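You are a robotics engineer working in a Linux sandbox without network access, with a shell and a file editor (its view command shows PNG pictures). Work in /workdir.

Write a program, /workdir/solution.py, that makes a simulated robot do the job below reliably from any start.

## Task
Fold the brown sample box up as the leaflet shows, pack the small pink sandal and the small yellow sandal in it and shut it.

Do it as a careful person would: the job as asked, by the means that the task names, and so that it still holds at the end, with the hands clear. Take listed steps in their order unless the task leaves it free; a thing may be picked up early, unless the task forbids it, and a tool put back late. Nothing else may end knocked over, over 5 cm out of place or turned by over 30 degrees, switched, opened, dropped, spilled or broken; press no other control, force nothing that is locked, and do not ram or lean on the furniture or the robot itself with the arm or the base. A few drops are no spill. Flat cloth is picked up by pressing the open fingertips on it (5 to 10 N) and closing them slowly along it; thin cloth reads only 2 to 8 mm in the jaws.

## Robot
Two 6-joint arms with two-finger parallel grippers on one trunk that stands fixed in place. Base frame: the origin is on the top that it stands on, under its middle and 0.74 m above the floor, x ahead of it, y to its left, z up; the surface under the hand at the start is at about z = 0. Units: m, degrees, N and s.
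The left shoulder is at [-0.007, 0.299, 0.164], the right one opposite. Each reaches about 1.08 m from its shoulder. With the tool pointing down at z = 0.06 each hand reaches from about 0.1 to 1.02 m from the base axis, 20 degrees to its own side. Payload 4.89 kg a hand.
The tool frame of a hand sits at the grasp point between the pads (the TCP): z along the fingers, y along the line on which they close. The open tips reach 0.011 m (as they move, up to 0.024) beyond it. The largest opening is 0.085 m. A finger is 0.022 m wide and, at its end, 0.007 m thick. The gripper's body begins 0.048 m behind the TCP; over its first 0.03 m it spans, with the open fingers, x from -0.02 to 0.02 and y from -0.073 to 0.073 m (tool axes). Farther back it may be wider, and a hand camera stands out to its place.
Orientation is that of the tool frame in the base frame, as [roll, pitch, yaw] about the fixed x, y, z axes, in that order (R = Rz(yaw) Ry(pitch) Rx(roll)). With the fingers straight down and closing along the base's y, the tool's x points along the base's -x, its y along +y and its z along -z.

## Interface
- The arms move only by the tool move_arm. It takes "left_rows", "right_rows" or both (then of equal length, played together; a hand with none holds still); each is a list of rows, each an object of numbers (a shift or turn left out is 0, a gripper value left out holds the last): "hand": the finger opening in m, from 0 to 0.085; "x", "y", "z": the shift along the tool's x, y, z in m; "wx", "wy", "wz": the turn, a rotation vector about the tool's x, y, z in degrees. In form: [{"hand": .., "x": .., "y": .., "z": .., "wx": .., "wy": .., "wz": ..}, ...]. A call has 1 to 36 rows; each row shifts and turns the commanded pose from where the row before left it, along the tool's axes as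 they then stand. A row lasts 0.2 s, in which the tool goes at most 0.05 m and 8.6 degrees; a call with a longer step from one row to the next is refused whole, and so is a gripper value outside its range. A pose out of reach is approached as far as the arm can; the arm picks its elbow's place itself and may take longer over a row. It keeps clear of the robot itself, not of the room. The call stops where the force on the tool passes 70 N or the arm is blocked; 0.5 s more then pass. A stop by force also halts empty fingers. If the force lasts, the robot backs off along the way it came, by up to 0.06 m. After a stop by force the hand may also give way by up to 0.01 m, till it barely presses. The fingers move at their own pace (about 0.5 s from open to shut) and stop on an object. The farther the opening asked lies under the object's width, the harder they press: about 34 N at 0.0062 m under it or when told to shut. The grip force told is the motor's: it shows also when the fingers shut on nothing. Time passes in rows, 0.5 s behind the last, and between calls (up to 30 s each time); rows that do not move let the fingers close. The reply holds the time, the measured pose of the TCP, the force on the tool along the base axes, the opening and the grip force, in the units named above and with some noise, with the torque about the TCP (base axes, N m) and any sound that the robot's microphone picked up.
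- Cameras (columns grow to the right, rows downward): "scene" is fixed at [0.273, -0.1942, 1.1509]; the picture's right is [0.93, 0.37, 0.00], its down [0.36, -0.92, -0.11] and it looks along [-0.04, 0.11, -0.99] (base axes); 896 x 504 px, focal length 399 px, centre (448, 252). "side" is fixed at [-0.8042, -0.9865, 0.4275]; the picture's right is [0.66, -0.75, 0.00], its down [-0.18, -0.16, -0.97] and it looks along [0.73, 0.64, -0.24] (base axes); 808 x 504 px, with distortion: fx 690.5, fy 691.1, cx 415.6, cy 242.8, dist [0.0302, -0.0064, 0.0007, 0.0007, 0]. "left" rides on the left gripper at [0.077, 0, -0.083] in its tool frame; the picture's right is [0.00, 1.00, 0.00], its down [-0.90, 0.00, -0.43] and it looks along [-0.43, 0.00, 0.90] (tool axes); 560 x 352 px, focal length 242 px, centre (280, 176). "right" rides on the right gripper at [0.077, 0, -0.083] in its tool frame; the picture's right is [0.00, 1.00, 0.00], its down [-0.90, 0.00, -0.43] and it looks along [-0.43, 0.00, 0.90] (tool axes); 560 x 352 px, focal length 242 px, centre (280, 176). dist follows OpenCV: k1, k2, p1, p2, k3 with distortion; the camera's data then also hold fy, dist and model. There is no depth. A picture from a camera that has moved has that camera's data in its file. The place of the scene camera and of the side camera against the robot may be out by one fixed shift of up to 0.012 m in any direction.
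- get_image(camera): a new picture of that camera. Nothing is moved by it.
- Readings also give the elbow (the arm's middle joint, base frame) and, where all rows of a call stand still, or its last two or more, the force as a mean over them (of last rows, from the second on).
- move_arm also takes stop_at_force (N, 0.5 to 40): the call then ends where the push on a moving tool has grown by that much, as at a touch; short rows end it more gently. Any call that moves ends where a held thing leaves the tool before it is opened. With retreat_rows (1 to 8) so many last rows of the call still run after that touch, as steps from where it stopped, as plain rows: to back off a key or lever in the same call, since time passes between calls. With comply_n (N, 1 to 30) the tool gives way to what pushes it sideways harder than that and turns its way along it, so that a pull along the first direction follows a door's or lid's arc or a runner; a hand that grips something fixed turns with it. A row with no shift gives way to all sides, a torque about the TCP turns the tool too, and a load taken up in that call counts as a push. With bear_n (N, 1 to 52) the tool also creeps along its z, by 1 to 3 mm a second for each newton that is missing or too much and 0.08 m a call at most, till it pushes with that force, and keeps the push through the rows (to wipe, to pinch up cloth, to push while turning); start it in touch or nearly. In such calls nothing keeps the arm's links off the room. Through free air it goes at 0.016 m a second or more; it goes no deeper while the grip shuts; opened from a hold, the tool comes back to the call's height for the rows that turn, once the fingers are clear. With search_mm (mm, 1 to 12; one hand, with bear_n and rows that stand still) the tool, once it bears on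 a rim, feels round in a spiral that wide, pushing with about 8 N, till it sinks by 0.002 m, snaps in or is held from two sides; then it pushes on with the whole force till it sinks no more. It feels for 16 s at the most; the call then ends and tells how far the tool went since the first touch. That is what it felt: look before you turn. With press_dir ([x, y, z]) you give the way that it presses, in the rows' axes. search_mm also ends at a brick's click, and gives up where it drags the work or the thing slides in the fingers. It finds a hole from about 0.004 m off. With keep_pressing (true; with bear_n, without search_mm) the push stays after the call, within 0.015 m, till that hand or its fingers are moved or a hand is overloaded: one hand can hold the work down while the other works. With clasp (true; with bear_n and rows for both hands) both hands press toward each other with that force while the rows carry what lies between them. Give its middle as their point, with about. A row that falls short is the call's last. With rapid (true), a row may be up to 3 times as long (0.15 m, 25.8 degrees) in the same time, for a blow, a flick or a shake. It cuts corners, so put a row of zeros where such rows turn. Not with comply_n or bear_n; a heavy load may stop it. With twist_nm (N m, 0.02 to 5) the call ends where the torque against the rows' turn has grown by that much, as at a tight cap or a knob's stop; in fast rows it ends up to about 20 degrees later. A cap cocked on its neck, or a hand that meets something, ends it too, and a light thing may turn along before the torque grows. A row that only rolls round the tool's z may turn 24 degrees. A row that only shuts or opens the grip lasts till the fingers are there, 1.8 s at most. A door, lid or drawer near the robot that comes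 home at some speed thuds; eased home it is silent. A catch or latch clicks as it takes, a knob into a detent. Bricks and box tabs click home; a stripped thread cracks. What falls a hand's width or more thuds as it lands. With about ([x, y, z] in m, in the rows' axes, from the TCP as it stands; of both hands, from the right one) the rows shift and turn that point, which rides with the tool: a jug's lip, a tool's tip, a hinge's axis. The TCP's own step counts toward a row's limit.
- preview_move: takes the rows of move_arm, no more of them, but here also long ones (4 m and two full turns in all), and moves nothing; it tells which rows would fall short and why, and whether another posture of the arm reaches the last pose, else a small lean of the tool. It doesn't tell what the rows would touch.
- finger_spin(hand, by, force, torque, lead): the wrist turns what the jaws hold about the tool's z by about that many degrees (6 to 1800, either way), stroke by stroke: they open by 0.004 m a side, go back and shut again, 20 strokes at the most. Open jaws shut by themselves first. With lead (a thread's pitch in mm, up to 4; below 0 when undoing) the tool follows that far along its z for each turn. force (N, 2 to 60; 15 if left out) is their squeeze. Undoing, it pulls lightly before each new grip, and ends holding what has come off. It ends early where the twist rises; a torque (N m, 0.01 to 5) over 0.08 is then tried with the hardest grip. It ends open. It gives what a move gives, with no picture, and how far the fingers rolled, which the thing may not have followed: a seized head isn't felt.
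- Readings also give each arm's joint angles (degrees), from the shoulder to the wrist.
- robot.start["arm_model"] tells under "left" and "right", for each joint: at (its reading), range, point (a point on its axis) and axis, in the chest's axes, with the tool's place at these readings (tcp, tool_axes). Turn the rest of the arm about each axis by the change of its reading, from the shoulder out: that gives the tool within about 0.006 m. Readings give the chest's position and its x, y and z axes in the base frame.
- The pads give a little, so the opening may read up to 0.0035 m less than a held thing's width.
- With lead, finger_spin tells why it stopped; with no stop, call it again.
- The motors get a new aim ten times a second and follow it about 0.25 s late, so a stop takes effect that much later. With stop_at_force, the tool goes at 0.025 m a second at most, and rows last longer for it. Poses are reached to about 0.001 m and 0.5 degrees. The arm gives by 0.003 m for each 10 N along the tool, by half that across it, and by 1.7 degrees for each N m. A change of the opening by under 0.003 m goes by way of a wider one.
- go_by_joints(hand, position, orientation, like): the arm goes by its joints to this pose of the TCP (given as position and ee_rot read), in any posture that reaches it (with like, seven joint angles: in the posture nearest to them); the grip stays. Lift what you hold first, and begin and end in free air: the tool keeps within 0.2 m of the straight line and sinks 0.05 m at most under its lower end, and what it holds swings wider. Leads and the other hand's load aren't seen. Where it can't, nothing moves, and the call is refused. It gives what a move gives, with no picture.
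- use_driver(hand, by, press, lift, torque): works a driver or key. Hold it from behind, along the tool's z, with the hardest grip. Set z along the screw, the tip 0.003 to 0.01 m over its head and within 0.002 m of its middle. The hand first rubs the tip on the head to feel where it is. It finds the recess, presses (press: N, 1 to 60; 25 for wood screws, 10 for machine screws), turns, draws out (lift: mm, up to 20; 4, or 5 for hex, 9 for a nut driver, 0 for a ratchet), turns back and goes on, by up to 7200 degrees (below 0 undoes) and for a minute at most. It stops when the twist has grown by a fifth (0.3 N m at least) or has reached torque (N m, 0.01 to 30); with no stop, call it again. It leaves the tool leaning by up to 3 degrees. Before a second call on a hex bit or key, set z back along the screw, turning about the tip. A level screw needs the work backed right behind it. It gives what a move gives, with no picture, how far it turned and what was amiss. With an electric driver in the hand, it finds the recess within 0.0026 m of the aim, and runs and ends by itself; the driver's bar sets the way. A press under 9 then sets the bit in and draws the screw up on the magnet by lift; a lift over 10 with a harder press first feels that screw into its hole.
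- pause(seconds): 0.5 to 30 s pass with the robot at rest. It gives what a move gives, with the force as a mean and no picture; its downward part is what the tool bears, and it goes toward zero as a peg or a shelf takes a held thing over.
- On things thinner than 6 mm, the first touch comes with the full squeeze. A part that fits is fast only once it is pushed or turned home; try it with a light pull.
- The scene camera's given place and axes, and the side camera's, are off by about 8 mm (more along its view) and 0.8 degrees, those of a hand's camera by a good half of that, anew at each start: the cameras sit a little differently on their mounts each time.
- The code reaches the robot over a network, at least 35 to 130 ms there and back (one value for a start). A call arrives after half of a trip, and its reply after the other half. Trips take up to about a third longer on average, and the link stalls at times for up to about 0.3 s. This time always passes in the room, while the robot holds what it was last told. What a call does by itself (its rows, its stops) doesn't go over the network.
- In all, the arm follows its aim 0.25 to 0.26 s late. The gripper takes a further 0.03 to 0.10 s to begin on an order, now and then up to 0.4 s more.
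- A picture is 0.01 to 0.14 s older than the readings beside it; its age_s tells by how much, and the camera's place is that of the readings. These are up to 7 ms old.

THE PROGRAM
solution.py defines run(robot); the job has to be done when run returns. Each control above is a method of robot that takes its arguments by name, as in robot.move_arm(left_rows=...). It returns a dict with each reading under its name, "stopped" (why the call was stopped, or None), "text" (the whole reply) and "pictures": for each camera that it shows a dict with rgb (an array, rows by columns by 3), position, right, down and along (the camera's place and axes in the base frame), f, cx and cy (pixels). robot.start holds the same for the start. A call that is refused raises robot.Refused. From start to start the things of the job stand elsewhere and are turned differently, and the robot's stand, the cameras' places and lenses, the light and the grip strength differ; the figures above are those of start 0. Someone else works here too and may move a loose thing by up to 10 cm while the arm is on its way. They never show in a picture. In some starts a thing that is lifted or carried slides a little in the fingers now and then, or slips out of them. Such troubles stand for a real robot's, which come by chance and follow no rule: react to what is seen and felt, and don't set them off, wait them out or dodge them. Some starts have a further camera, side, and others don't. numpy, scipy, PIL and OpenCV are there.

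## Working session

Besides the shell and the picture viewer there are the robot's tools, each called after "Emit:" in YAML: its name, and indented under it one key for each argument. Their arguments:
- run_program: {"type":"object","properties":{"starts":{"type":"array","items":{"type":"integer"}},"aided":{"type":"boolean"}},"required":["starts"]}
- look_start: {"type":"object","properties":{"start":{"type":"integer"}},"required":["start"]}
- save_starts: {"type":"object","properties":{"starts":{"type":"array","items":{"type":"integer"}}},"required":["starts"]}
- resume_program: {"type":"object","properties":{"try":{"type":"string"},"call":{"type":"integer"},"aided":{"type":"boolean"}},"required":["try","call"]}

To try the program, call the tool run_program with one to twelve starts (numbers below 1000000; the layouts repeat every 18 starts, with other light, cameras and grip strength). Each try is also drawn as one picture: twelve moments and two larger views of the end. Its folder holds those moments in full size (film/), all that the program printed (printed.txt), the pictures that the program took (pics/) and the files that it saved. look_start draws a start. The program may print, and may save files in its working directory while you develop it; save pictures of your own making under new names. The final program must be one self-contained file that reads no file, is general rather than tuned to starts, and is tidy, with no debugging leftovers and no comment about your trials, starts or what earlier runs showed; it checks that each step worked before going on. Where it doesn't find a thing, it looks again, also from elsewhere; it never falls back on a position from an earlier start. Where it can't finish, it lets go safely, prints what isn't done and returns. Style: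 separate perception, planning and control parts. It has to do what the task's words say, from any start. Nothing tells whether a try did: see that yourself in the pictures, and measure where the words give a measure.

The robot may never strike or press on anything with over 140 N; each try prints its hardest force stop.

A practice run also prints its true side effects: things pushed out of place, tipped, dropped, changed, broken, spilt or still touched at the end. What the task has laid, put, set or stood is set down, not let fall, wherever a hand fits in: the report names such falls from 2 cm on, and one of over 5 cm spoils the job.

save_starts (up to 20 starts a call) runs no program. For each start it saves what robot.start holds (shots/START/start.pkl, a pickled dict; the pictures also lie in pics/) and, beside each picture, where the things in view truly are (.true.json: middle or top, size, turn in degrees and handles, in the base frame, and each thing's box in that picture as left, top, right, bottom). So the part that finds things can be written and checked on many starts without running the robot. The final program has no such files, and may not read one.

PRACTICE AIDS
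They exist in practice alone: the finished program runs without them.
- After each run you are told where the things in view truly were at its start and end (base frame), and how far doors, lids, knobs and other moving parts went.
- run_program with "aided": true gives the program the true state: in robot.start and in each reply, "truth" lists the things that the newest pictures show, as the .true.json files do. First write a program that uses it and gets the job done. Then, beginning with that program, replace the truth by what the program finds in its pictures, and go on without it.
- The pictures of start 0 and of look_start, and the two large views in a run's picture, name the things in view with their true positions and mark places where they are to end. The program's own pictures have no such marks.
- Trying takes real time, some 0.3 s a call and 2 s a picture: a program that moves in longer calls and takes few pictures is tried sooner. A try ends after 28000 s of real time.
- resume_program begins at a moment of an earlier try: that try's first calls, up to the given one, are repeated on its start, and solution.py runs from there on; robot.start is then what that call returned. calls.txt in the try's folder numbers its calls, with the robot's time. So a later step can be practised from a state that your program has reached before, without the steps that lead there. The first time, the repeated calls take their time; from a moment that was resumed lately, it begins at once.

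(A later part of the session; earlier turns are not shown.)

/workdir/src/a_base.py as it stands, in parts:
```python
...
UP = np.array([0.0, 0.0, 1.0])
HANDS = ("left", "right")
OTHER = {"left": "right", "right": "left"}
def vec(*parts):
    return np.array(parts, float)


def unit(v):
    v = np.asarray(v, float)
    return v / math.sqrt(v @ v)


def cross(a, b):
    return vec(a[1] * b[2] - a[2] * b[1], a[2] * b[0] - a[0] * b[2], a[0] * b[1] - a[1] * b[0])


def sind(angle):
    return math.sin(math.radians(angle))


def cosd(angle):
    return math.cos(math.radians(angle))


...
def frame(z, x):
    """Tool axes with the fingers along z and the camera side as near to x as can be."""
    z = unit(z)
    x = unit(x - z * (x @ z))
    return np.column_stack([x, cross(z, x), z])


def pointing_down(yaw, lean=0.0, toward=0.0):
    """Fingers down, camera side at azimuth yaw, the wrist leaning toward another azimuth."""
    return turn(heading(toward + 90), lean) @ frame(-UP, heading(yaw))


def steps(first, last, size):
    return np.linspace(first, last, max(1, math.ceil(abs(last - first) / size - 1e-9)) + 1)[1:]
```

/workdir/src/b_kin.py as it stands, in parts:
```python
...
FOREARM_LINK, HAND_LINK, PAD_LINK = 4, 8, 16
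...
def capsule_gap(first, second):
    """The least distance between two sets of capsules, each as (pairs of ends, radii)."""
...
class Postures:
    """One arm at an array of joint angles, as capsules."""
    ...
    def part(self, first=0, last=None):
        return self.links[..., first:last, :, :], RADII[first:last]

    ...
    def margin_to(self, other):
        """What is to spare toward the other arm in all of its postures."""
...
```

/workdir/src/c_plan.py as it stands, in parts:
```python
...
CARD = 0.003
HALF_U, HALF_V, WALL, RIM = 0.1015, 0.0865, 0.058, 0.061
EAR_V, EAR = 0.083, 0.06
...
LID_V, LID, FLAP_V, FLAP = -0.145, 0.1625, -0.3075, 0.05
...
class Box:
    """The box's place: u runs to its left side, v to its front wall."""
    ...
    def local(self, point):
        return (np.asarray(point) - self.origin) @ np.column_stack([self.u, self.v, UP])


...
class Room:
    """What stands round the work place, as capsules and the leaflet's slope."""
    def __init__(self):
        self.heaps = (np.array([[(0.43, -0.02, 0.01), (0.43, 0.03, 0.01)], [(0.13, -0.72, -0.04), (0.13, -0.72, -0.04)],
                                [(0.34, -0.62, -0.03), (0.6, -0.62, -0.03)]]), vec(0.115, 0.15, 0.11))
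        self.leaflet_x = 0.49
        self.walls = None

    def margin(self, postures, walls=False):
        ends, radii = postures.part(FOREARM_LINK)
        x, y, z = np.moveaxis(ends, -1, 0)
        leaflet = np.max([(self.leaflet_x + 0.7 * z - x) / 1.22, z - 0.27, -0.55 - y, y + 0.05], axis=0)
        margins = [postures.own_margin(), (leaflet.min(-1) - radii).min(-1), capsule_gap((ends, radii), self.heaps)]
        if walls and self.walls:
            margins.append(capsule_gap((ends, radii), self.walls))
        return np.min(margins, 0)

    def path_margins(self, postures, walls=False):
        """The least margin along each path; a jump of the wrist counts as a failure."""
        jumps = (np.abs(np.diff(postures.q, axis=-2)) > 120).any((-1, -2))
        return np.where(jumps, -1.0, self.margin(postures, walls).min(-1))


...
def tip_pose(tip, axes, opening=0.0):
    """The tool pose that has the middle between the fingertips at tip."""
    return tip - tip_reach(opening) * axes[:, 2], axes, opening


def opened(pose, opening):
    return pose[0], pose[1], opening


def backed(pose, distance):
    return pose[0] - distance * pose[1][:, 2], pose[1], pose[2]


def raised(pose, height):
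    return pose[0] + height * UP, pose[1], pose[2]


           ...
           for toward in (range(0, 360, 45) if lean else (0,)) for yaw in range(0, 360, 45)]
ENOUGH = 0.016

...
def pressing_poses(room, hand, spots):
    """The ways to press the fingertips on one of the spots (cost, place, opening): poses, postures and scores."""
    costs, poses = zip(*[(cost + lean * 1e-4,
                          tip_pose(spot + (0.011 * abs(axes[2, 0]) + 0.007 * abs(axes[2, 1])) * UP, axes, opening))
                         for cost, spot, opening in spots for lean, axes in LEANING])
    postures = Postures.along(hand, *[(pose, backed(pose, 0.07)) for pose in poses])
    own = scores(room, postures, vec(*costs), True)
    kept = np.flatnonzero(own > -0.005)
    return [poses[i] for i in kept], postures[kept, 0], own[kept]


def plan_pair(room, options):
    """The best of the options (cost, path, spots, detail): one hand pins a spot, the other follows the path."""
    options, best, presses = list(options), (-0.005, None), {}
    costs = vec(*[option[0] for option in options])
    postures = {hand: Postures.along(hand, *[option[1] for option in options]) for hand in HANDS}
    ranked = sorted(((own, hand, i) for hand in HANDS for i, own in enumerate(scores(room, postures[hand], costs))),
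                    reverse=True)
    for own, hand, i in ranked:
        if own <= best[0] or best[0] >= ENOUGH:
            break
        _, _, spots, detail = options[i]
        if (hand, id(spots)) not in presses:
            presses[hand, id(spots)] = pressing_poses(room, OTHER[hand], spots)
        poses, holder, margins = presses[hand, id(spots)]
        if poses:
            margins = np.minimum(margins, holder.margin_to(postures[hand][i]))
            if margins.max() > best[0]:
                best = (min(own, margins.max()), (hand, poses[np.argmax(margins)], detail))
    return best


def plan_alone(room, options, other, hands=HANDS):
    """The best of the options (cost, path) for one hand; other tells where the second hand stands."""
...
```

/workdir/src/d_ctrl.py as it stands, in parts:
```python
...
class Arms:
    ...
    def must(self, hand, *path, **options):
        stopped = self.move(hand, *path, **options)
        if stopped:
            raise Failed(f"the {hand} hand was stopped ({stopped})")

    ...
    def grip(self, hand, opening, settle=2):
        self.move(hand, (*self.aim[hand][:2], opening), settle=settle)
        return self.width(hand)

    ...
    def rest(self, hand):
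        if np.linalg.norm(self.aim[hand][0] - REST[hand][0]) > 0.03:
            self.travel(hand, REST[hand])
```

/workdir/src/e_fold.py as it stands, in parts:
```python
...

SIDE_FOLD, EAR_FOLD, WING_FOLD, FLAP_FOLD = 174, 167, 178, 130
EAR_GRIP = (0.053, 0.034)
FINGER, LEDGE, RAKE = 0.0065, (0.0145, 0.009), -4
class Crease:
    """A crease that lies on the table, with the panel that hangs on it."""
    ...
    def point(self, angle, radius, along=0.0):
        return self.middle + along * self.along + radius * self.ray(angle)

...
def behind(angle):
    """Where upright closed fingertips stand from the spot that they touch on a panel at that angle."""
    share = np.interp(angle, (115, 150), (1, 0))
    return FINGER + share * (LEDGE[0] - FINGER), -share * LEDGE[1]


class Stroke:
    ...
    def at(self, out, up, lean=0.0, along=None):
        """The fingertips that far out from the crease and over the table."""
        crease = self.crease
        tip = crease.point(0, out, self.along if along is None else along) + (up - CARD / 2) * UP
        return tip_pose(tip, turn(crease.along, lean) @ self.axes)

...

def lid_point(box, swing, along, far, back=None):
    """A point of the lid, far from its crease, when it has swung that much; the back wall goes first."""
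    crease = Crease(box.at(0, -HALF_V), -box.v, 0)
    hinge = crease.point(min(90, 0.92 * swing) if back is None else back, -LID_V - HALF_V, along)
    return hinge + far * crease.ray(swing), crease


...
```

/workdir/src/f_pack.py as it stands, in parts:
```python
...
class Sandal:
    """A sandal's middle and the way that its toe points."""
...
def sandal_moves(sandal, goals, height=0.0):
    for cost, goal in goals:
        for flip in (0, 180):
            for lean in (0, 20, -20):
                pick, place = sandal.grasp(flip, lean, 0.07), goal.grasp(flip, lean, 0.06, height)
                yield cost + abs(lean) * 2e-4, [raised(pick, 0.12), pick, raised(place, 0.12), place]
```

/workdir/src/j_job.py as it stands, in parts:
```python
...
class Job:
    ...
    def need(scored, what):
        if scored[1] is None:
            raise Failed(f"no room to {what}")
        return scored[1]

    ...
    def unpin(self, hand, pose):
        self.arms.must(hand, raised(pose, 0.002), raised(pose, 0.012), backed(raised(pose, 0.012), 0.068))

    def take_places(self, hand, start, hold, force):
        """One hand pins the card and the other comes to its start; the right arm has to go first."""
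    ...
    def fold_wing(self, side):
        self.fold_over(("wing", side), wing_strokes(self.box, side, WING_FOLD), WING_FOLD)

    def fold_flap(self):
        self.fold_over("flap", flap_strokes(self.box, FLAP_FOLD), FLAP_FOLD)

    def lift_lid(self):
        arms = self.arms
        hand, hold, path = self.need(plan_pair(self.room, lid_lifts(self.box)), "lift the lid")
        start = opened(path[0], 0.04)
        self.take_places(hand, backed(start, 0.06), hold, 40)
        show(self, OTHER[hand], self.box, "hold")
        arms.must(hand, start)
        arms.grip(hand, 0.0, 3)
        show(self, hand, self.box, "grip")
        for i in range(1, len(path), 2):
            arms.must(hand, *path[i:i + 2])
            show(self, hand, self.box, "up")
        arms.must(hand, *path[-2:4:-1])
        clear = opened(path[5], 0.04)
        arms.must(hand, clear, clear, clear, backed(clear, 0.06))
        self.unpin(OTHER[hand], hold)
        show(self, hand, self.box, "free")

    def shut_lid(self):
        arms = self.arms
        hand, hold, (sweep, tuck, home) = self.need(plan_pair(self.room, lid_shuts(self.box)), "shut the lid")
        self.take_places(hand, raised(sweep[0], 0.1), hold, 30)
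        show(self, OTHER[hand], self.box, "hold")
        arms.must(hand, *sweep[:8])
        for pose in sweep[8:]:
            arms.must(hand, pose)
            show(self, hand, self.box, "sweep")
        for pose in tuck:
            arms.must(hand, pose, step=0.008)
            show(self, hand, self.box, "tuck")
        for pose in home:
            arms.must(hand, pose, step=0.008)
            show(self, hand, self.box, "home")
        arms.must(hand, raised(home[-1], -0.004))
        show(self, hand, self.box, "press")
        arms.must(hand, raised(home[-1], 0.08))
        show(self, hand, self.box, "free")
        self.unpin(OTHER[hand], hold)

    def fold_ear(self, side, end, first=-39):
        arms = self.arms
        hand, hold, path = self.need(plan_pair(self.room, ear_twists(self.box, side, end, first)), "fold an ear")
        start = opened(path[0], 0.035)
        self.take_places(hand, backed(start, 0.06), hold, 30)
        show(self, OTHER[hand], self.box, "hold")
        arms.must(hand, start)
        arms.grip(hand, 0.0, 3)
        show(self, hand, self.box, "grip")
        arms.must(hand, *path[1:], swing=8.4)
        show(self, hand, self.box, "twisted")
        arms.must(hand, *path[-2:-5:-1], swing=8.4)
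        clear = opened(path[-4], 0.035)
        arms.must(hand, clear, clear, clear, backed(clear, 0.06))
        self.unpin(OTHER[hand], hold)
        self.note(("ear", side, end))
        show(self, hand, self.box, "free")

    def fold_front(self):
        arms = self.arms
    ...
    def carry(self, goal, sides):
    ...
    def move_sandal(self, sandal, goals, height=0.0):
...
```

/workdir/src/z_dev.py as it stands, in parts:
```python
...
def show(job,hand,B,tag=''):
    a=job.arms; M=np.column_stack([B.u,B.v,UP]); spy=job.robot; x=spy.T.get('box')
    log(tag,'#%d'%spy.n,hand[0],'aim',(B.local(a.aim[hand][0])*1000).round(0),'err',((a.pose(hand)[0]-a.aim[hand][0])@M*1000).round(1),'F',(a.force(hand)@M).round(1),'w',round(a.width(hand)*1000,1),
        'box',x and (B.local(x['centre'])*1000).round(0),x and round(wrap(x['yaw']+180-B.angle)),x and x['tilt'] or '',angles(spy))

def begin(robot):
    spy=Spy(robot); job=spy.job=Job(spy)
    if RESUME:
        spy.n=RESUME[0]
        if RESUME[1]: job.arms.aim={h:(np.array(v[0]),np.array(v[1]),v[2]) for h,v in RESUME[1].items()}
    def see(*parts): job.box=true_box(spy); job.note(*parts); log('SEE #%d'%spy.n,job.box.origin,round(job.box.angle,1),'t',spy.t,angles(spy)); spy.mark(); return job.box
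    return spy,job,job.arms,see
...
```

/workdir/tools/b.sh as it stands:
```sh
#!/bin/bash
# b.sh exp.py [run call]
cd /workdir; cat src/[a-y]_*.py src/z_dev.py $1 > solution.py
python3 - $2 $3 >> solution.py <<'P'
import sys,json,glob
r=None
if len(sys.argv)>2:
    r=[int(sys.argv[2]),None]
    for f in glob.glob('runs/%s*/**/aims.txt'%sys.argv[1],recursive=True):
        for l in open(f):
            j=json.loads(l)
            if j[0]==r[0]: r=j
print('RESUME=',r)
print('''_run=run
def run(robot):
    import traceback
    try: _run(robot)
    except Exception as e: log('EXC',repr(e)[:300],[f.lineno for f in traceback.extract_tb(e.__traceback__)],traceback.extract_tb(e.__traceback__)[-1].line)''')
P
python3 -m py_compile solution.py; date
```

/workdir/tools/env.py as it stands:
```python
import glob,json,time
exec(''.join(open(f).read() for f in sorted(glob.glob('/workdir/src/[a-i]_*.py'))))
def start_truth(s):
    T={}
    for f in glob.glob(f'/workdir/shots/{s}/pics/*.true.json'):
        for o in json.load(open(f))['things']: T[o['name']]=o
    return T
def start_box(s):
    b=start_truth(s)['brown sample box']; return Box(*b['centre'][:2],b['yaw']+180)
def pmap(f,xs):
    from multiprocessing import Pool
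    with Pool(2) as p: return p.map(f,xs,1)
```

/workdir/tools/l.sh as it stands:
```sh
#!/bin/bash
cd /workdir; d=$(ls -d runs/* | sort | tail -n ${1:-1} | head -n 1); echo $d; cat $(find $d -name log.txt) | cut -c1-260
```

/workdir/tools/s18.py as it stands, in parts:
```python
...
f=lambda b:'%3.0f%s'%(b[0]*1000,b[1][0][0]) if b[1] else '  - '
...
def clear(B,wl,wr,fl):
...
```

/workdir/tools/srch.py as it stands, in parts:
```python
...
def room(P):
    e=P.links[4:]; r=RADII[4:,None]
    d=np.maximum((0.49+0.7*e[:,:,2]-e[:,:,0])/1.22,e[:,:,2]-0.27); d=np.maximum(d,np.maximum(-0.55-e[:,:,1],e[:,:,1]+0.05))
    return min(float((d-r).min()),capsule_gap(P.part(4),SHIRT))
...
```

```bash
cd /workdir; tools/l.sh
```

```text
runs/055_start0
SEE #115 [ 0.161 -0.132  0.   ] -3.7 t 0 lbe=80 lfe=80 ls=87 rbe=80 rfe=80 rs=87
hold #120 r aim [  80. -344.   19.] err [-0.5  0.6  7.9] F [-5.2  4.5 34.4] w 0.0 box [0. 0. 2.] 0  lbe=80 lfe=80 ls=87 rbe=80 rfe=80 rs=87
grip #122 l aim [-53. -92.  57.] err [0.9 0.9 0.7] F [ 0.1 -3.6  0.2] w 3.1 box [1. 0. 2.] 0  lbe=80 lfe=80 ls=87 rbe=81 rfe=80 rs=86
twisted #123 l aim [-90. -35.  57.] err [ 1.9 -2.2 -0.5] F [ 3.  -7.5  0.9] w 4.4 box [-3. -1.  5.] 1 2 bw=2 lbe=80 lfe=80 ls=87 rbe=160 rfe=80 rs=88
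free #126 l aim [-71. -69. 115.] err [0.4 2.  0.8] F [-0.9 -0.2  0. ] w 34.9 box [ 0. -1.  2.] 0  lbe=80 lfe=80 ls=87 rbe=86 rfe=80 rs=83
SEE #126 [ 0.161 -0.133  0.   ] -3.7 t 297.5 lbe=80 lfe=80 ls=87 rbe=86 rfe=80 rs=83
hold #132 l aim [  0. 180.  15.] err [ 0.4  1.1 11.2] F [-0.4 13.  33.3] w 0.0 box [0. 0. 2.] 0  lbe=80 lfe=80 ls=87 rbe=86 rfe=80
grip #134 r aim [ 46. -93.  64.] err [ 2.2 -0.   0.1] F [-0.1 -2.7  0.8] w 3.1 box [0. 0. 2.] 0  lbe=80 lfe=80 ls=87 rbe=86 rfe=80 rs=83
twisted #135 r aim [ 93. -28.  64.] err [-0.9 -1.3 -0.5] F [-6.1 -7.   0.8] w 5.4 box [ 4. -1.  3.] 1 1 fw=-3 iw=1 lbe=162 lfe=80 ls=86 rbe=86 rfe=80 rs=83 wt=1
free #138 r aim [ 51. -58. 124.] err [ 1.6 -1.  -0.4] F [-0.1 -0.2 -0.4] w 35.0 box [ 2. -2.  2.] 1  lbe=88 lfe=80 ls=86 rbe=86 rfe=80 rs=83
SEE #138 [ 0.163 -0.135  0.   ] -3.1 t 328.6 lbe=88 lfe=80 ls=86 rbe=86 rfe=80 rs=83
```

```bash
cd /workdir; python3 - <<'E'
p='src/e_fold.py'; s=open(p).read()
s=s.replace("174, 167, 178, 130","174, 165, 178, 130")
a=s.index('def lid_point')
s=s[:a]+'''
def lid_point(box, swing, along, far):
    """A point of the lid, far from its crease, when it has swung that much; the back wall goes first."""
    crease = Crease(box.at(0, -HALF_V), -box.v, 0)
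    hinge = crease.point(min(88, 0.97 * swing), -LID_V - HALF_V, along)
    return hinge + far * crease.ray(swing), crease


def lid_sweep(box):
    """The room that the lid and its flap pass through, as capsules."""
    lines = []
    for swing in range(0, 160, 12):
        corner, crease = lid_point(box, swing, 0, LID)
        points = [corner, lid_point(box, swing, 0, 0.08)[0]] + [corner + FLAP * crease.ray(swing + 65)] * (swing < 135)
        lines += [(point - 0.09 * box.u, point + 0.09 * box.u) for point in points]
    return np.array(lines), np.full(len(lines), 0.005)


def jaws_between(box, along, rear, front, camera):
    """The pose that has the fingertips' inner edges at two places (v, z)."""
    rear, front = box.at(along, *rear), box.at(along, *front)
    down = cross(unit(front - rear), box.u)
    return tip_pose((rear + front) / 2, frame(down * np.sign(-down[2]), camera * box.u), np.linalg.norm(front - rear))


def lid_lift(box, along, camera):
    """The lid is stood up by its flap, so that it stays ajar."""
    path = []
    for swing in (0, *steps(0, 85, 7.5)):
        corner, crease = lid_point(box, swing, along, LID)
        ray = crease.ray(np.interp(swing, (0, 85), (75, 128)))
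        path.append((corner + 0.046 * ray, frame(-ray, camera * box.u), 0.0))
    return path


def lid_push(box, along, camera, lean):
    """Closed fingers get under the lid that is ajar and push it over."""
    path = []
    for swing in (15, *steps(15, 145, 7.5)):
        corner, crease = lid_point(box, swing, along, LID if swing <= 90 else np.interp(swing, (90, 130), (0.14, 0.125)))
        angle = 90 - np.interp(swing, (25, 80), (lean, 0))
        out, up = (LEDGE[0] - 0.002, -0.027) if swing <= 90 else behind(swing)
        path.append(tip_pose(corner + out * crease.ray(angle - 90) + up * crease.ray(angle), frame(-crease.ray(angle), camera * box.u)))
    return [(path[0][0] - 0.035 * box.v, *path[0][1:])] + path


def lid_shuts(box):
    """The lid is lifted and pushed over; then one finger holds it while the other tucks the flap in."""
    def on_lid(gap, far=0.12, over=0.0):
        return vec(-HALF_V + far * cosd(gap) - over * sind(gap), RIM + far * sind(gap) + over * cosd(gap))

    rim = {side: [(0, box.at(side * u, EAR_V + 0.002, RIM), 0.0) for u in (0.05, 0.07, 0.09)] for side in (1, -1)}
    held = on_lid(23)
    for along in (-0.05, 0.05, -0.025, 0.025):
        for camera in (1, -1):
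            tuck = [jaws_between(box, along, rear, front, camera) for rear, front in (
                (held, on_lid(23, 0.1201, 1e-5)), (held, on_lid(23, 0.16, 0.004)), (held, on_lid(23, 0.2045, 0.008)),
                (held, (0.1075, 0.097)), (held, (0.095, 0.096)), (held, (0.083, 0.093)), (held, (0.069, 0.091)),
                (on_lid(17), (0.072, 0.079)), (on_lid(12), (0.0745, 0.07)))]
            home = [jaws_between(box, along, rear, front, camera) for rear, front in (
                (on_lid(12), (0.09, 0.08)), (on_lid(12), on_lid(12, 0.18, 0.005)), (on_lid(12), on_lid(12, 0.145, 0.002)),
                (on_lid(0), on_lid(0, 0.145)))]
            lift = lid_lift(box, along, camera)
            for lean in (40, 25):
                push = lid_push(box, along, camera, lean)
                path = [backed(opened(lift[0], 0.05), 0.06), *lift[::4], backed(push[0], 0.08), *push[::3],
                        tuck[2], tuck[3], tuck[6], tuck[-1], home[-1]]
                yield (40 - lean) * 4e-4, path, rim[-np.sign(along)], (lift, push, tuck, home)
'''
open(p,'w').write(s)
p='src/c_plan.py'; s=open(p).read()
s=s.replace("        self.walls = None\n","        self.walls = self.lid = None\n")
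s=s.replace("        return np.min(margins, 0)","        if self.lid:\n            margins.append(capsule_gap(postures.part(0, PAD_LINK - 4 if walls else HAND_LINK), self.lid))\n        return np.min(margins, 0)")
open(p,'w').write(s)
E
cat > tools/s20.py <<'E'
import os; os.environ['OPENBLAS_NUM_THREADS']='1'
import sys
exec(open('/workdir/tools/s18.py').read().split("def job")[0])
def job(a):
    B=Box(*a); room=Room(); o=[]
    room.lid=lid_sweep(B); r=plan_pair(room,lid_shuts(B))
    o+=['clr',round(min(clear(B,0,1,0))*1000),'shut',f(r)]
    if r[1]:
        h,hold,(lift,push,tuck,home)=r[1]
        o+=['along',round(B.local(lift[0][0])[0]*1000),'cam',round(lift[0][1][:,0]@B.u),'lean',round(math.degrees(math.acos(-push[0][1][2,2]))),'hold',(B.local(hold[0])*1000).round(),(np.column_stack([B.u,B.v,UP]).T@hold[1][:,[0,2]]).T.round(1).tolist()]
    return a,*o
for r in pmap(job,eval(sys.argv[1])): print(*r)
E
sed -n 1,30p tools/s18.py; time python3 tools/s20.py "[(x,y,a) for x in (0.13,0.18,0.23) for y in (-0.08,-0.13,-0.18) for a in (0,20,40,60)]"
```

```text
import os; os.environ['OPENBLAS_NUM_THREADS']='1'
exec(open('/workdir/tools/env.py').read())
f=lambda b:'%3.0f%s'%(b[0]*1000,b[1][0][0]) if b[1] else '  - '
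ALL={('side',1),('side',-1),'front'}|{('ear',s,e) for s in (1,-1) for e in (1,-1)}
def clear(B,wl,wr,fl):
    P=lambda ps:np.array([B.at(*p)[:2] for p in ps])
    seg=lambda a,b:[(a[0]+(b[0]-a[0])*t,a[1]+(b[1]-a[1])*t) for t in np.linspace(0,1,8)]
    hi=seg((-.103,.088),(.103,.088))+seg((.103,.088),(.103,-.09))+seg((-.103,.088),(-.103,-.09))
    lo=seg((.1,-.09),(.1,-.31))+seg((-.1,-.09),(-.1,-.31))
    if wl: lo+=seg((.147,-.2),(.147,-.28))
    if wr: lo+=seg((-.147,-.2),(-.147,-.28))
    if fl: lo+=seg((.08,-.357),(-.08,-.357))
    A=P(hi+lo); d=lambda c,Q:np.linalg.norm(Q-c,axis=1).min()
    return d((0.43,-0.019),A)-0.125,d((0,0),P(hi))-0.06,d((0.06,-0.42),A)-0.095,0.5-A[:,0].max(),A[:,1].min()+0.52
def job(a):
    B=Box(*a); room=Room()
    c=clear(B,0,1,0)
    if min(c)<0: return
    room.walls=standing_parts(B,ALL|{('wing',1),'flap'})
    r=plan_pair(room,wing_strokes(B,-1,174))
    if r[0]>0.0:
        room.walls=standing_parts(B,ALL)
        return a,[round(x*1000) for x in c],'R',f(r),'| flat clr %d'%(min(clear(B,1,1,1))*1000),'L',f(plan_pair(room,wing_strokes(B,1,174))),'flap',f(plan_pair(room,flap_strokes(B,174)))
if __name__=='__main__':
  for r in pmap(job,[(x/1000,y/1000,az) for az in range(-20,110,10) for x in range(100,300,25) for y in range(-275,60,25)]):
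    if r: print(*r)
(0.13, -0.08, 0) clr -53 shut   - 
(0.13, -0.08, 20) clr -57 shut   - 
(0.13, -0.08, 40) clr -3 shut   - 
(0.13, -0.08, 60) clr -21 shut   - 
(0.13, -0.13, 0) clr -63 shut   - 
(0.13, -0.13, 20) clr -77 shut   - 
(0.13, -0.13, 40) clr 1 shut   - 
(0.13, -0.13, 60) clr 22 shut   - 
(0.13, -0.18, 0) clr -64 shut   - 
(0.13, -0.18, 20) clr -93 shut   - 
(0.13, -0.18, 40) clr -9 shut   - 
(0.13, -0.18, 60) clr 45 shut   - 
(0.18, -0.08, 0) clr -59 shut   - 
(0.18, -0.08, 20) clr -13 shut   - 
(0.18, -0.08, 40) clr 5 shut  13r along -25 cam -1 lean 40 hold [103.  86.  88.] [[0.5, 0.8, -0.4], [-0.6, -0.0, -0.8]]
(0.18, -0.08, 60) clr -47 shut   7r along -50 cam -1 lean 25 hold [74. 98. 87.] [[0.2, 0.8, -0.6], [-0.1, -0.5, -0.8]]
(0.18, -0.13, 0) clr -72 shut   - 
(0.18, -0.13, 20) clr -30 shut   - 
(0.18, -0.13, 40) clr 35 shut   - 
(0.18, -0.13, 60) clr -4 shut  -1r along -25 cam -1 lean 25 hold [94. 98. 87.] [[0.2, 0.8, -0.6], [-0.1, -0.5, -0.8]]
(0.18, -0.18, 0) clr -74 shut   - 
(0.18, -0.18, 20) clr -45 shut   - 
(0.18, -0.18, 40) clr 31 shut   - 
(0.18, -0.18, 60) clr 2 shut   - 
(0.23, -0.08, 0) clr -31 shut   - 
(0.23, -0.08, 20) clr -19 shut   0r along 50 cam -1 lean 25 hold [-96.  97.  87.] [[-0.4, 0.8, -0.6], [0.2, -0.5, -0.8]]
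(0.23, -0.08, 40) clr -35 shut  13r along -25 cam -1 lean 40 hold [103.  86.  88.] [[0.5, 0.8, -0.4], [-0.6, -0.0, -0.8]]
(0.23, -0.08, 60) clr -71 shut   - 
(0.23, -0.13, 0) clr -70 shut   - 
(0.23, -0.13, 20) clr -2 shut   - 
(0.23, -0.13, 40) clr -6 shut  13r along -25 cam -1 lean 40 hold [99. 95. 87.] [[0.5, 0.6, -0.6], [-0.4, -0.4, -0.8]]
(0.23, -0.13, 60) clr -48 shut   - 
(0.23, -0.18, 0) clr -71 shut   - 
(0.23, -0.18, 20) clr 5 shut   - 
(0.23, -0.18, 40) clr -6 shut   - 
(0.23, -0.18, 60) clr -48 shut   - 
real	0m2.845s
user	0m3.006s
sys	0m1.354s
```

```bash
cd /workdir; cat > tools/s21.py <<'E'
import os; os.environ['OPENBLAS_NUM_THREADS']='1'
import sys
exec(open('/workdir/tools/s18.py').read().split("def job")[0])
for a in eval(sys.argv[1]):
    B=Box(*a); room=Room(); opts=list(lid_shuts(B))
    for hand in HANDS:
        P=Postures.along(hand,*[o[1] for o in opts])
        room.lid=None; m0=room.margin(P); room.lid=lid_sweep(B); m1=room.margin(P); pm=room.path_margins(P)
        for i in np.argsort(-m1.min(1))[:2]:
            print(a,hand,i,'jump' if pm[i]<m1[i].min() else '', ' '.join('%d'%max(-99,min(99,x*1000)) for x in m0[i]),'| lid',' '.join('%d'%max(-99,min(99,x*1000)) for x in m1[i]))
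        for sp in (opts[0][2],opts[4][2]): 
            r=pressing_poses(room,hand,sp); print('    holder',hand,len(r[0]),r[2].max().round(3) if len(r[0]) else '')
E
python3 tools/s21.py "[(0.18,-0.13,40),(0.2,-0.135,28),(0.15,-0.16,55)]"
```

```text
(0.18, -0.13, 40) left 0  -99 -99 60 54 42 -99 -99 -99 -99 62 60 60 60 69 37 20 16 60 | lid -99 -99 60 54 42 -99 -99 -99 -99 62 60 60 60 15 37 20 16 13
(0.18, -0.13, 40) left 1  -99 -99 60 54 42 -99 -99 -99 64 61 60 60 60 69 37 20 16 60 | lid -99 -99 60 54 42 -99 -99 -99 64 61 60 60 60 15 37 20 16 13
    holder left 77 0.027
    holder left 24 0.02
(0.18, -0.13, 40) right 7  69 60 58 35 18 64 40 74 70 64 60 60 60 66 53 39 40 60 | lid -1 0 24 35 18 -9 -6 0 18 49 60 60 60 15 53 39 40 13
(0.18, -0.13, 40) right 15  69 69 58 34 18 71 56 73 70 63 60 60 60 57 53 39 40 60 | lid -5 -4 17 34 18 -13 -11 -4 11 44 60 60 60 15 53 39 40 13
    holder right 77 0.027
    holder right 33 0.018
(0.2, -0.135, 28) left 0  -99 -99 60 59 56 -99 -99 -99 -99 61 60 60 60 63 47 54 47 60 | lid -99 -99 60 59 56 -99 -99 -99 -99 61 60 60 60 15 47 54 47 13
(0.2, -0.135, 28) left 1  -99 -99 60 59 56 -99 -99 -99 44 61 60 60 60 63 47 54 47 60 | lid -99 -99 60 59 56 -99 -99 -99 44 61 60 60 60 15 47 54 47 13
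    holder left 86 0.027
    holder left 43 0.023
(0.2, -0.135, 28) right 7  69 61 58 38 20 72 60 74 71 64 60 60 60 61 53 40 41 60 | lid -19 -17 6 38 20 -26 -25 -17 0 42 60 60 60 15 53 40 41 13
(0.2, -0.135, 28) right 5 jump 69 59 58 11 20 71 43 74 71 50 0 -20 1 -19 48 40 41 26 | lid -19 -17 6 11 20 -26 -25 -17 0 42 0 -20 1 -19 48 40 41 13
    holder right 83 0.027
    holder right 48 0.023
(0.15, -0.16, 55) left 0  -99 -99 59 44 17 -99 -99 -99 34 63 60 60 60 76 18 -18 -24 60 | lid -99 -99 59 44 17 -99 -99 -99 34 63 60 60 60 15 18 -18 -24 13
(0.15, -0.16, 55) left 1  -99 -99 59 44 17 -99 -99 -99 66 62 60 60 60 76 18 -18 -24 60 | lid -99 -99 59 44 17 -99 -99 -99 66 62 60 60 60 15 18 -18 -24 13
    holder left 49 0.027
    holder left 35 0.024
(0.15, -0.16, 55) right 13 jump 63 45 59 41 -16 35 16 70 68 63 60 40 15 54 0 22 24 -16 | lid -18 -19 -18 22 -16 -17 -17 -18 -19 -2 28 40 15 15 0 22 24 -16
(0.15, -0.16, 55) right 15  63 51 59 32 15 43 24 70 68 63 60 60 60 33 41 38 38 47 | lid -18 -19 -18 22 15 -17 -17 -18 -19 -2 28 51 60 15 41 38 38 13
    holder right 49 0.027
    holder right 48 0.019
```

```bash
cd /workdir; sed -i 's/postures.part(0, PAD_LINK - 4 if walls else HAND_LINK), self.lid/postures.part(0, PAD_LINK - 4 if walls else FOREARM_LINK), self.lid/' src/c_plan.py
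time python3 tools/s20.py "[(x,y,a) for x in (0.15,0.175,0.2) for y in (-0.1,-0.13,-0.16,-0.19) for a in (25,35,45,55,65)]" | grep -v "clr -"
```

```text
(0.15, -0.1, 35) clr 15 shut   - 
(0.15, -0.1, 45) clr 29 shut   - 
(0.15, -0.1, 55) clr 2 shut  12r along -25 cam -1 lean 40 hold [103.  83.  88.] [[0.7, 0.6, -0.4], [-0.6, 0.1, -0.8]]
(0.15, -0.13, 45) clr 40 shut   - 
(0.15, -0.13, 55) clr 27 shut   - 
(0.15, -0.16, 45) clr 33 shut   - 
(0.15, -0.16, 55) clr 39 shut   - 
(0.15, -0.16, 65) clr 21 shut   - 
(0.15, -0.19, 45) clr 28 shut   - 
(0.15, -0.19, 55) clr 39 shut   - 
(0.15, -0.19, 65) clr 27 shut   - 
(0.175, -0.1, 35) clr 28 shut   - 
(0.175, -0.1, 45) clr 13 shut   9r along -25 cam -1 lean 40 hold [104.  85.  88.] [[0.6, 0.7, -0.4], [-0.6, 0.0, -0.8]]
(0.175, -0.13, 35) clr 22 shut   - 
(0.175, -0.13, 45) clr 31 shut   - 
(0.175, -0.13, 55) clr 12 shut   9r along -25 cam -1 lean 40 hold [92. 98. 87.] [[0.1, 0.8, -0.6], [-0.1, -0.6, -0.8]]
(0.175, -0.16, 35) clr 15 shut   - 
(0.175, -0.16, 45) clr 35 shut   - 
(0.175, -0.16, 55) clr 14 shut   - 
(0.175, -0.16, 65) clr 2 shut   - 
(0.175, -0.19, 35) clr 16 shut   - 
(0.175, -0.19, 45) clr 28 shut   - 
(0.175, -0.19, 55) clr 14 shut   - 
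(0.175, -0.19, 65) clr 2 shut   - 
(0.2, -0.1, 25) clr 15 shut   - 
(0.2, -0.1, 35) clr 7 shut   2r along -25 cam -1 lean 40 hold [103.  87.  88.] [[0.5, 0.8, -0.4], [-0.6, -0.1, -0.8]]
(0.2, -0.13, 25) clr 8 shut   - 
(0.2, -0.13, 35) clr 24 shut   - 
(0.2, -0.13, 45) clr 10 shut   4r along -25 cam -1 lean 40 hold [100.  95.  87.] [[0.6, 0.6, -0.6], [-0.4, -0.4, -0.8]]
(0.2, -0.16, 35) clr 40 shut   - 
(0.2, -0.16, 45) clr 10 shut   - 
(0.2, -0.19, 35) clr 16 shut   - 
(0.2, -0.19, 45) clr 10 shut   - 
real	0m2.318s
user	0m3.501s
sys	0m0.645s
```

```bash
cd /workdir; cat > tools/s21.py <<'E'
import os; os.environ['OPENBLAS_NUM_THREADS']='1'
import sys
exec(open('/workdir/tools/s18.py').read().split("def job")[0])
F=lambda m:' '.join('%d'%max(-99,min(99,x*1000)) for x in m)
for a in eval(sys.argv[1]):
    B=Box(*a); room=Room(); opts=list(lid_shuts(B)); room.lid=lid_sweep(B)
    hand='right'
    P=Postures.along(hand,*[o[1] for o in opts])
    m1=room.margin(P); pm=room.path_margins(P)
    for i in np.argsort(-pm)[:4]:
        poses,H,own=pressing_poses(room,'left',opts[i][2])
        mm=np.minimum(own,H.margin_to(P[i])); j=np.argmax(mm)
        print(a,i,'own',F(m1[i]),'| pair',F([H[j].margin_to(P[i][k:k+1]) for k in range(len(m1[i]))]),'hold own',F([own[j]]))
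E
python3 tools/s21.py "[(0.18,-0.13,40),(0.2,-0.135,28),(0.15,-0.16,55)]"
```

```text
(0.18, -0.13, 40) 7 own -1 0 24 35 18 -9 -6 0 18 49 60 60 60 66 53 39 40 60 | pair 28 27 17 35 75 38 34 27 18 20 41 59 32 8 -29 -39 -49 -9 hold own 4
(0.18, -0.13, 40) 15 own -5 -4 17 34 18 -13 -11 -4 11 44 60 60 60 57 53 39 40 60 | pair 33 31 18 33 71 43 39 31 20 18 39 58 21 -6 -42 -50 -61 -23 hold own 4
(0.18, -0.13, 40) 6 own -1 0 24 35 18 -14 -11 -5 11 46 60 60 60 66 53 39 40 60 | pair 28 27 17 35 75 45 39 32 21 19 41 59 32 8 -29 -39 -49 -9 hold own 4
(0.18, -0.13, 40) 14 own -5 -4 17 34 18 -16 -14 -9 4 41 60 60 60 57 53 39 40 60 | pair 33 31 18 33 71 50 45 38 24 18 39 58 21 -6 -42 -50 -61 -23 hold own 4
(0.2, -0.135, 28) 7 own -19 -17 6 38 20 -26 -25 -17 0 42 60 60 60 61 53 40 41 60 | pair 99 99 86 94 94 99 99 99 88 83 99 99 71 38 -18 -23 -35 1 hold own -2
(0.2, -0.135, 28) 15 own -24 -22 0 38 20 -26 -26 -23 -7 35 60 60 60 53 53 40 41 60 | pair 99 99 88 93 88 99 99 99 91 83 98 98 59 23 -23 -29 -42 0 hold own -2
(0.2, -0.135, 28) 6 own -19 -17 6 38 20 -26 -26 -23 -8 38 60 60 60 61 53 40 41 60 | pair 99 99 86 94 94 99 99 99 92 83 99 99 71 38 -18 -23 -35 1 hold own -2
(0.2, -0.135, 28) 14 own -24 -22 0 38 20 -27 -26 -26 -14 31 60 60 60 53 53 40 41 60 | pair 99 99 88 93 88 99 99 99 96 83 98 98 59 23 -23 -29 -42 0 hold own -2
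(0.15, -0.16, 55) 15 own -18 -19 -18 22 15 -17 -17 -18 -19 -2 28 51 60 33 41 38 38 47 | pair 12 11 4 22 54 18 16 11 5 6 29 50 13 -34 -71 -70 -79 -45 hold own -4
(0.15, -0.16, 55) 6 own -20 -20 -13 28 15 -18 -17 -19 -19 1 34 56 60 49 34 38 33 55 | pair 8 8 3 28 50 18 15 11 4 9 34 53 11 -27 -56 -76 -86 -27 hold own -4
(0.15, -0.16, 55) 7 own -20 -20 -13 28 15 -17 -18 -20 -16 3 34 56 60 49 34 38 33 55 | pair 8 8 3 28 50 14 12 8 3 10 34 53 11 -27 -56 -76 -86 -27 hold own -4
(0.15, -0.16, 55) 14 own -18 -19 -18 22 15 -19 -18 -17 -20 -4 28 51 60 33 41 38 38 47 | pair 12 11 4 22 54 23 19 15 7 6 29 50 13 -34 -71 -70 -79 -45 hold own -4
```

```bash
cd /workdir; python3 - <<'E'
p='src/c_plan.py'; s=open(p).read()
s=s.replace("""        if self.lid:
            margins.append(capsule_gap(postures.part(0, PAD_LINK - 4 if walls else FOREARM_LINK), self.lid))""","""        if walls and self.lid:
            margins.append(capsule_gap(postures.part(0, PAD_LINK - 4), self.lid))""")
s=s.replace('''def plan_pair(room, options):
    """The best of the options (cost, path, spots, detail): one hand pins a spot, the other follows the path."""''','''def plan_pair(room, options, pinned=None):
    """The best of the options (cost, path, spots, detail): one hand follows the path while the other pins
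    a spot, for all of the path or for as many poses as pinned tells."""''')
s=s.replace("holder.margin_to(postures[hand][i]))","holder.margin_to(postures[hand][i, :pinned]))")
open(p,'w').write(s)
p='src/e_fold.py'; s=open(p).read()
s=s.replace("for swing in range(0, 160, 12):","for swing in range(0, 150, 12):")
s=s.replace("*push[::3],\n                        tuck[2]","*push[::3], push[-1],\n                        tuck[2]")
open(p,'w').write(s)
E
sed -i 's/r=plan_pair(room,lid_shuts(B))/r=plan_pair(room,lid_shuts(B),-5)/' tools/s20.py
python3 - <<'E'
p='/workdir/tools/s20.py'; s=open(p).read()
s=s.replace("    return a,*o","""        sw=[0,*steps(0,85,7.5),15,15,*steps(15,145,7.5)]; m=[]
        for ps,w in zip(lift+push,sw):
            c,cr=lid_point(B,w,0,LID); pts=[c,lid_point(B,w,0,0.08)[0],c+FLAP*cr.ray(w+65)]
            m.append(capsule_gap(Postures.along(h,[ps]).part(0,HAND_LINK),(np.array([(q-0.1*B.u,q+0.1*B.u) for q in pts]),np.full(3,0.003))).min())
        o+=['arm-lid',round(min(m)*1000)]
    return a,*o""")
open(p,'w').write(s)
E
time python3 tools/s20.py "[(x,y,a) for x in (0.15,0.175,0.2) for y in (-0.1,-0.13,-0.16,-0.19) for a in (25,35,45,55,65)]" | grep -v "clr -"
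```

```text
(0.15, -0.1, 35) clr 15 shut   1r along -25 cam -1 lean 40 hold [68. 98. 87.] [[-0.1, 0.8, -0.6], [0.1, -0.6, -0.8]] arm-lid 14
(0.15, -0.1, 45) clr 29 shut   6r along -50 cam -1 lean 40 hold [104.  85.  88.] [[0.6, 0.7, -0.4], [-0.6, 0.0, -0.8]] arm-lid 50
(0.15, -0.1, 55) clr 2 shut  13r along -50 cam -1 lean 40 hold [92. 98. 88.] [[0.6, -0.7, 0.4], [-0.1, -0.6, -0.8]] arm-lid 98
(0.15, -0.13, 45) clr 40 shut   9r along -25 cam -1 lean 40 hold [90. 99. 87.] [[0.0, 0.8, -0.6], [-0.0, -0.6, -0.8]] arm-lid 50
(0.15, -0.13, 55) clr 27 shut  10r along -25 cam -1 lean 40 hold [92. 98. 88.] [[0.6, -0.7, 0.4], [-0.1, -0.6, -0.8]] arm-lid 80
(0.15, -0.16, 45) clr 33 shut   3r along 50 cam -1 lean 40 hold [-40.  95.  87.] [[-0.6, -0.6, 0.6], [-0.4, -0.4, -0.8]] arm-lid 59
(0.15, -0.16, 55) clr 39 shut  -5r along 25 cam -1 lean 25 hold [-39.  93.  85.] [[-0.6, 0.8, -0.0], [-0.5, -0.3, -0.8]] arm-lid 56
(0.15, -0.16, 65) clr 21 shut   - 
(0.15, -0.19, 45) clr 28 shut  -4r along 50 cam -1 lean 40 hold [-60.  95.  87.] [[0.6, 0.6, -0.6], [-0.4, -0.4, -0.8]] arm-lid 28
(0.15, -0.19, 55) clr 39 shut   0r along 50 cam -1 lean 25 hold [-39.  93.  87.] [[0.7, 0.5, -0.6], [-0.5, -0.3, -0.8]] arm-lid 28
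(0.15, -0.19, 65) clr 27 shut   - 
(0.175, -0.1, 35) clr 28 shut  21r along -25 cam -1 lean 40 hold [48. 98. 87.] [[-0.1, 0.8, -0.6], [0.1, -0.6, -0.8]] arm-lid 38
(0.175, -0.1, 45) clr 13 shut  19r along -50 cam -1 lean 40 hold [50. 99. 87.] [[0.0, 0.8, -0.6], [-0.0, -0.6, -0.8]] arm-lid 76
(0.175, -0.13, 35) clr 22 shut  21r along -25 cam -1 lean 40 hold [68. 98. 87.] [[-0.1, 0.8, -0.6], [0.1, -0.6, -0.8]] arm-lid 30
(0.175, -0.13, 45) clr 31 shut  18r along -25 cam -1 lean 40 hold [90. 99. 88.] [[0.7, 0.6, -0.4], [-0.0, -0.6, -0.8]] arm-lid 76
(0.175, -0.13, 55) clr 12 shut  11r along -25 cam -1 lean 40 hold [92. 98. 87.] [[0.1, 0.8, -0.6], [-0.1, -0.6, -0.8]] arm-lid 90
(0.175, -0.16, 35) clr 15 shut   5r along 50 cam -1 lean 40 hold [-62.  96.  87.] [[-0.5, -0.7, 0.6], [-0.3, -0.5, -0.8]] arm-lid 48
(0.175, -0.16, 45) clr 35 shut   3r along 50 cam -1 lean 25 hold [-40.  95.  87.] [[-0.6, -0.6, 0.6], [-0.4, -0.4, -0.8]] arm-lid 70
(0.175, -0.16, 55) clr 14 shut  -2r along 25 cam -1 lean 25 hold [-79.  93.  87.] [[0.7, 0.5, -0.6], [-0.5, -0.3, -0.8]] arm-lid 67
(0.175, -0.16, 65) clr 2 shut   - 
(0.175, -0.19, 35) clr 16 shut   3r along 50 cam -1 lean 40 hold [-42.  96.  85.] [[-0.8, 0.6, -0.0], [-0.3, -0.5, -0.8]] arm-lid 38
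(0.175, -0.19, 45) clr 28 shut   2r along 25 cam -1 lean 40 hold [-60.  95.  87.] [[0.6, 0.6, -0.6], [-0.4, -0.4, -0.8]] arm-lid 35
(0.175, -0.19, 55) clr 14 shut  -2r along 25 cam -1 lean 25 hold [-39.  93.  87.] [[0.7, 0.5, -0.6], [-0.5, -0.3, -0.8]] arm-lid 35
(0.175, -0.19, 65) clr 2 shut   - 
(0.2, -0.1, 25) clr 15 shut  21r along 25 cam -1 lean 40 hold [-44.  97.  88.] [[-0.4, 0.8, -0.4], [-0.2, -0.5, -0.8]] arm-lid 32
(0.2, -0.1, 35) clr 7 shut  21r along -50 cam -1 lean 40 hold [48. 98. 87.] [[-0.1, 0.8, -0.6], [0.1, -0.6, -0.8]] arm-lid 52
(0.2, -0.13, 25) clr 8 shut  22r along 25 cam -1 lean 40 hold [-44.  97.  87.] [[0.4, 0.8, -0.6], [-0.2, -0.5, -0.8]] arm-lid 28
(0.2, -0.13, 35) clr 24 shut  20r along -25 cam -1 lean 40 hold [48. 98. 87.] [[-0.1, 0.8, -0.6], [0.1, -0.6, -0.8]] arm-lid 56
(0.2, -0.13, 45) clr 10 shut  18r along -25 cam -1 lean 40 hold [70. 99. 87.] [[0.0, 0.8, -0.6], [-0.0, -0.6, -0.8]] arm-lid 98
(0.2, -0.16, 35) clr 40 shut  17r along 25 cam -1 lean 40 hold [-42.  96.  87.] [[0.5, 0.7, -0.6], [-0.3, -0.5, -0.8]] arm-lid 66
(0.2, -0.16, 45) clr 10 shut  10r along 25 cam -1 lean 25 hold [-40.  95.  87.] [[0.6, 0.6, -0.6], [-0.4, -0.4, -0.8]] arm-lid 80
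(0.2, -0.19, 35) clr 16 shut  18r along 50 cam -1 lean 40 hold [-42.  96.  87.] [[0.5, 0.7, -0.6], [-0.3, -0.5, -0.8]] arm-lid 53
(0.2, -0.19, 45) clr 10 shut   6r along 25 cam -1 lean 25 hold [-40.  95.  87.] [[0.6, 0.6, -0.6], [-0.4, -0.4, -0.8]] arm-lid 49
real	0m3.358s
user	0m5.308s
sys	0m0.939s
```

```bash
cd /workdir; python3 - <<'E'
p='src/c_plan.py'; s=open(p).read()
s=s.replace("""    costs, poses = zip(*[(cost + lean * 1e-4,
                          tip_pose(spot + (0.011 * abs(axes[2, 0]) + 0.007 * abs(axes[2, 1])) * UP, axes, opening))
""","""    costs, poses = zip(*[(cost + lean * 1e-4, tip_pose(spot + axes @ (TIPS * np.clip(axes[2] * 20, -1, 1)), axes, opening))
""")
s=s.replace("ENOUGH = 0.016","TIPS, ENOUGH = vec(0.011, 0.007, 0), 0.016")
open(p,'w').write(s)
p='src/e_fold.py'; s=open(p).read()
s=s.replace("box.at(side * u, EAR_V + 0.002, RIM)","box.at(side * u, EAR_V, RIM)")
open(p,'w').write(s)
p='src/j_job.py'; s=open(p).read()
a=s.index('    def lift_lid'); b=s.index('    def fold_ear')
s=s[:a]+'''    def shut_lid(self):
        arms = self.arms
        self.room.lid = lid_sweep(self.box)
        hand, hold, (lift, push, tuck, home) = self.need(plan_pair(self.room, lid_shuts(self.box), -5), "shut the lid")
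        self.room.lid, holder = None, OTHER[hand]
        start = opened(lift[0], 0.05)
        self.take_places(hand, backed(start, 0.06), hold, 35)
        show(self, holder, self.box, "hold")
        arms.must(hand, start)
        arms.grip(hand, 0.0, 3)
        show(self, hand, self.box, "grip")
        for i in range(1, len(lift), 3):
            arms.must(hand, *lift[i:i + 3])
            show(self, hand, self.box, "up")
        arms.must(hand, *lift[-2:2:-1])
        clear = opened(lift[3], 0.05)
        arms.must(hand, clear, clear, clear, backed(clear, 0.06))
        show(self, hand, self.box, "ajar")
        arms.must(hand, backed(push[0], 0.1), push[0])
        show(self, hand, self.box, "behind")
        for i in range(1, len(push), 2):
            arms.must(hand, *push[i:i + 2])
            show(self, hand, self.box, "push")
        self.unpin(holder, hold)
        self.room.lid = lid_sweep(self.box)
        arms.rest(holder)
        self.room.lid = None
        show(self, hand, self.box, "alone")
        for pose in tuck:
            arms.must(hand, pose, step=0.008)
            show(self, hand, self.box, "tuck")
        for pose in home:
            arms.must(hand, pose, step=0.008)
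            show(self, hand, self.box, "home")
        arms.must(hand, raised(home[-1], -0.004))
        show(self, hand, self.box, "press")
        arms.must(hand, raised(home[-1], 0.08))
        show(self, hand, self.box, "free")

'''+s[b:]
s=s.replace("def fold_ear(self, side, end, first=-39):","def fold_ear(self, side, end, first=-39, mode=0):")
s=s.replace('''        show(self, hand, self.box, "twisted")
''','''        show(self, hand, self.box, "twisted")
        if mode == 1:
            arms.must(hand, path[-1], settle=25)
        if mode == 2:
            arms.must(hand, *path[-2:-5:-1], *path[-3:], swing=8.4)
''')
open(p,'w').write(s)
E
cat > exp/x16.py <<'E'
def run(robot):
    spy,job,a,see=begin(robot); box=see(('side',1),('side',-1))
    for s,e,m in ((1,1,0),(1,-1,1),(-1,1,2)): job.fold_ear(s,e,-39,m); see()
    job.carry(Box(0.16,-0.13,-4),(1,-1)); see()
    job.fold_ear(-1,-1,-39,2); see()
    job.fold_front(); see()
    job.carry(Box(0.17,-0.14,30),(1,-1)); see()
    job.carry(Box(0.16,-0.19,45),(1,-1)); see()
    job.fold_wing(1); see()
    job.fold_flap(); see()
    job.carry(Box(0.155,-0.195,65),(1,-1)); see()
    job.fold_wing(-1); see()
    job.carry(Box(0.19,-0.13,37),(1,-1)); B=see()
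    for s,v in ((Sandal(0.103,0.168,-169),-0.04),(Sandal(0.058,0.243,25),0.031)):
        job.move_sandal(s,[(0,Sandal(*B.at(0,v)[:2],B.angle+t)) for t in (0,180)],CARD); B=see()
    job.shut_lid(); see()
E
cat > /tmp/t.py <<'E'
exec(open('/workdir/tools/env.py').read())
REST={"left": (vec(0.3, 0.3, 0.3), pointing_down(180), 0.0),"right": (vec(-0.235, -0.625, 0.35), pointing_down(35), 0.0)}
B=Box(0.19,-0.13,37)
for s,v in ((Sandal(0.103,0.168,-169),-0.04),(Sandal(0.058,0.243,25),0.031)):
    r=plan_alone(Room(),sandal_moves(s,[(0,Sandal(*B.at(0,v)[:2],B.angle+t)) for t in (0,180)],CARD),REST); print(r[0],r[1] and r[1][0])
E
python3 /tmp/t.py; python3 tools/s20.py "[(0.19,-0.13,37)]"; tools/b.sh exp/x16.py 048 63
```

```text
0.014090437032616563 left
-0.005 None
(0.19, -0.13, 37) clr 31 shut  20r along -25 cam -1 lean 40 hold [89. 87. 87.] [[-0.1, 0.8, -0.6], [0.1, -0.6, -0.8]] arm-lid 55
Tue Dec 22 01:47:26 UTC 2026
```

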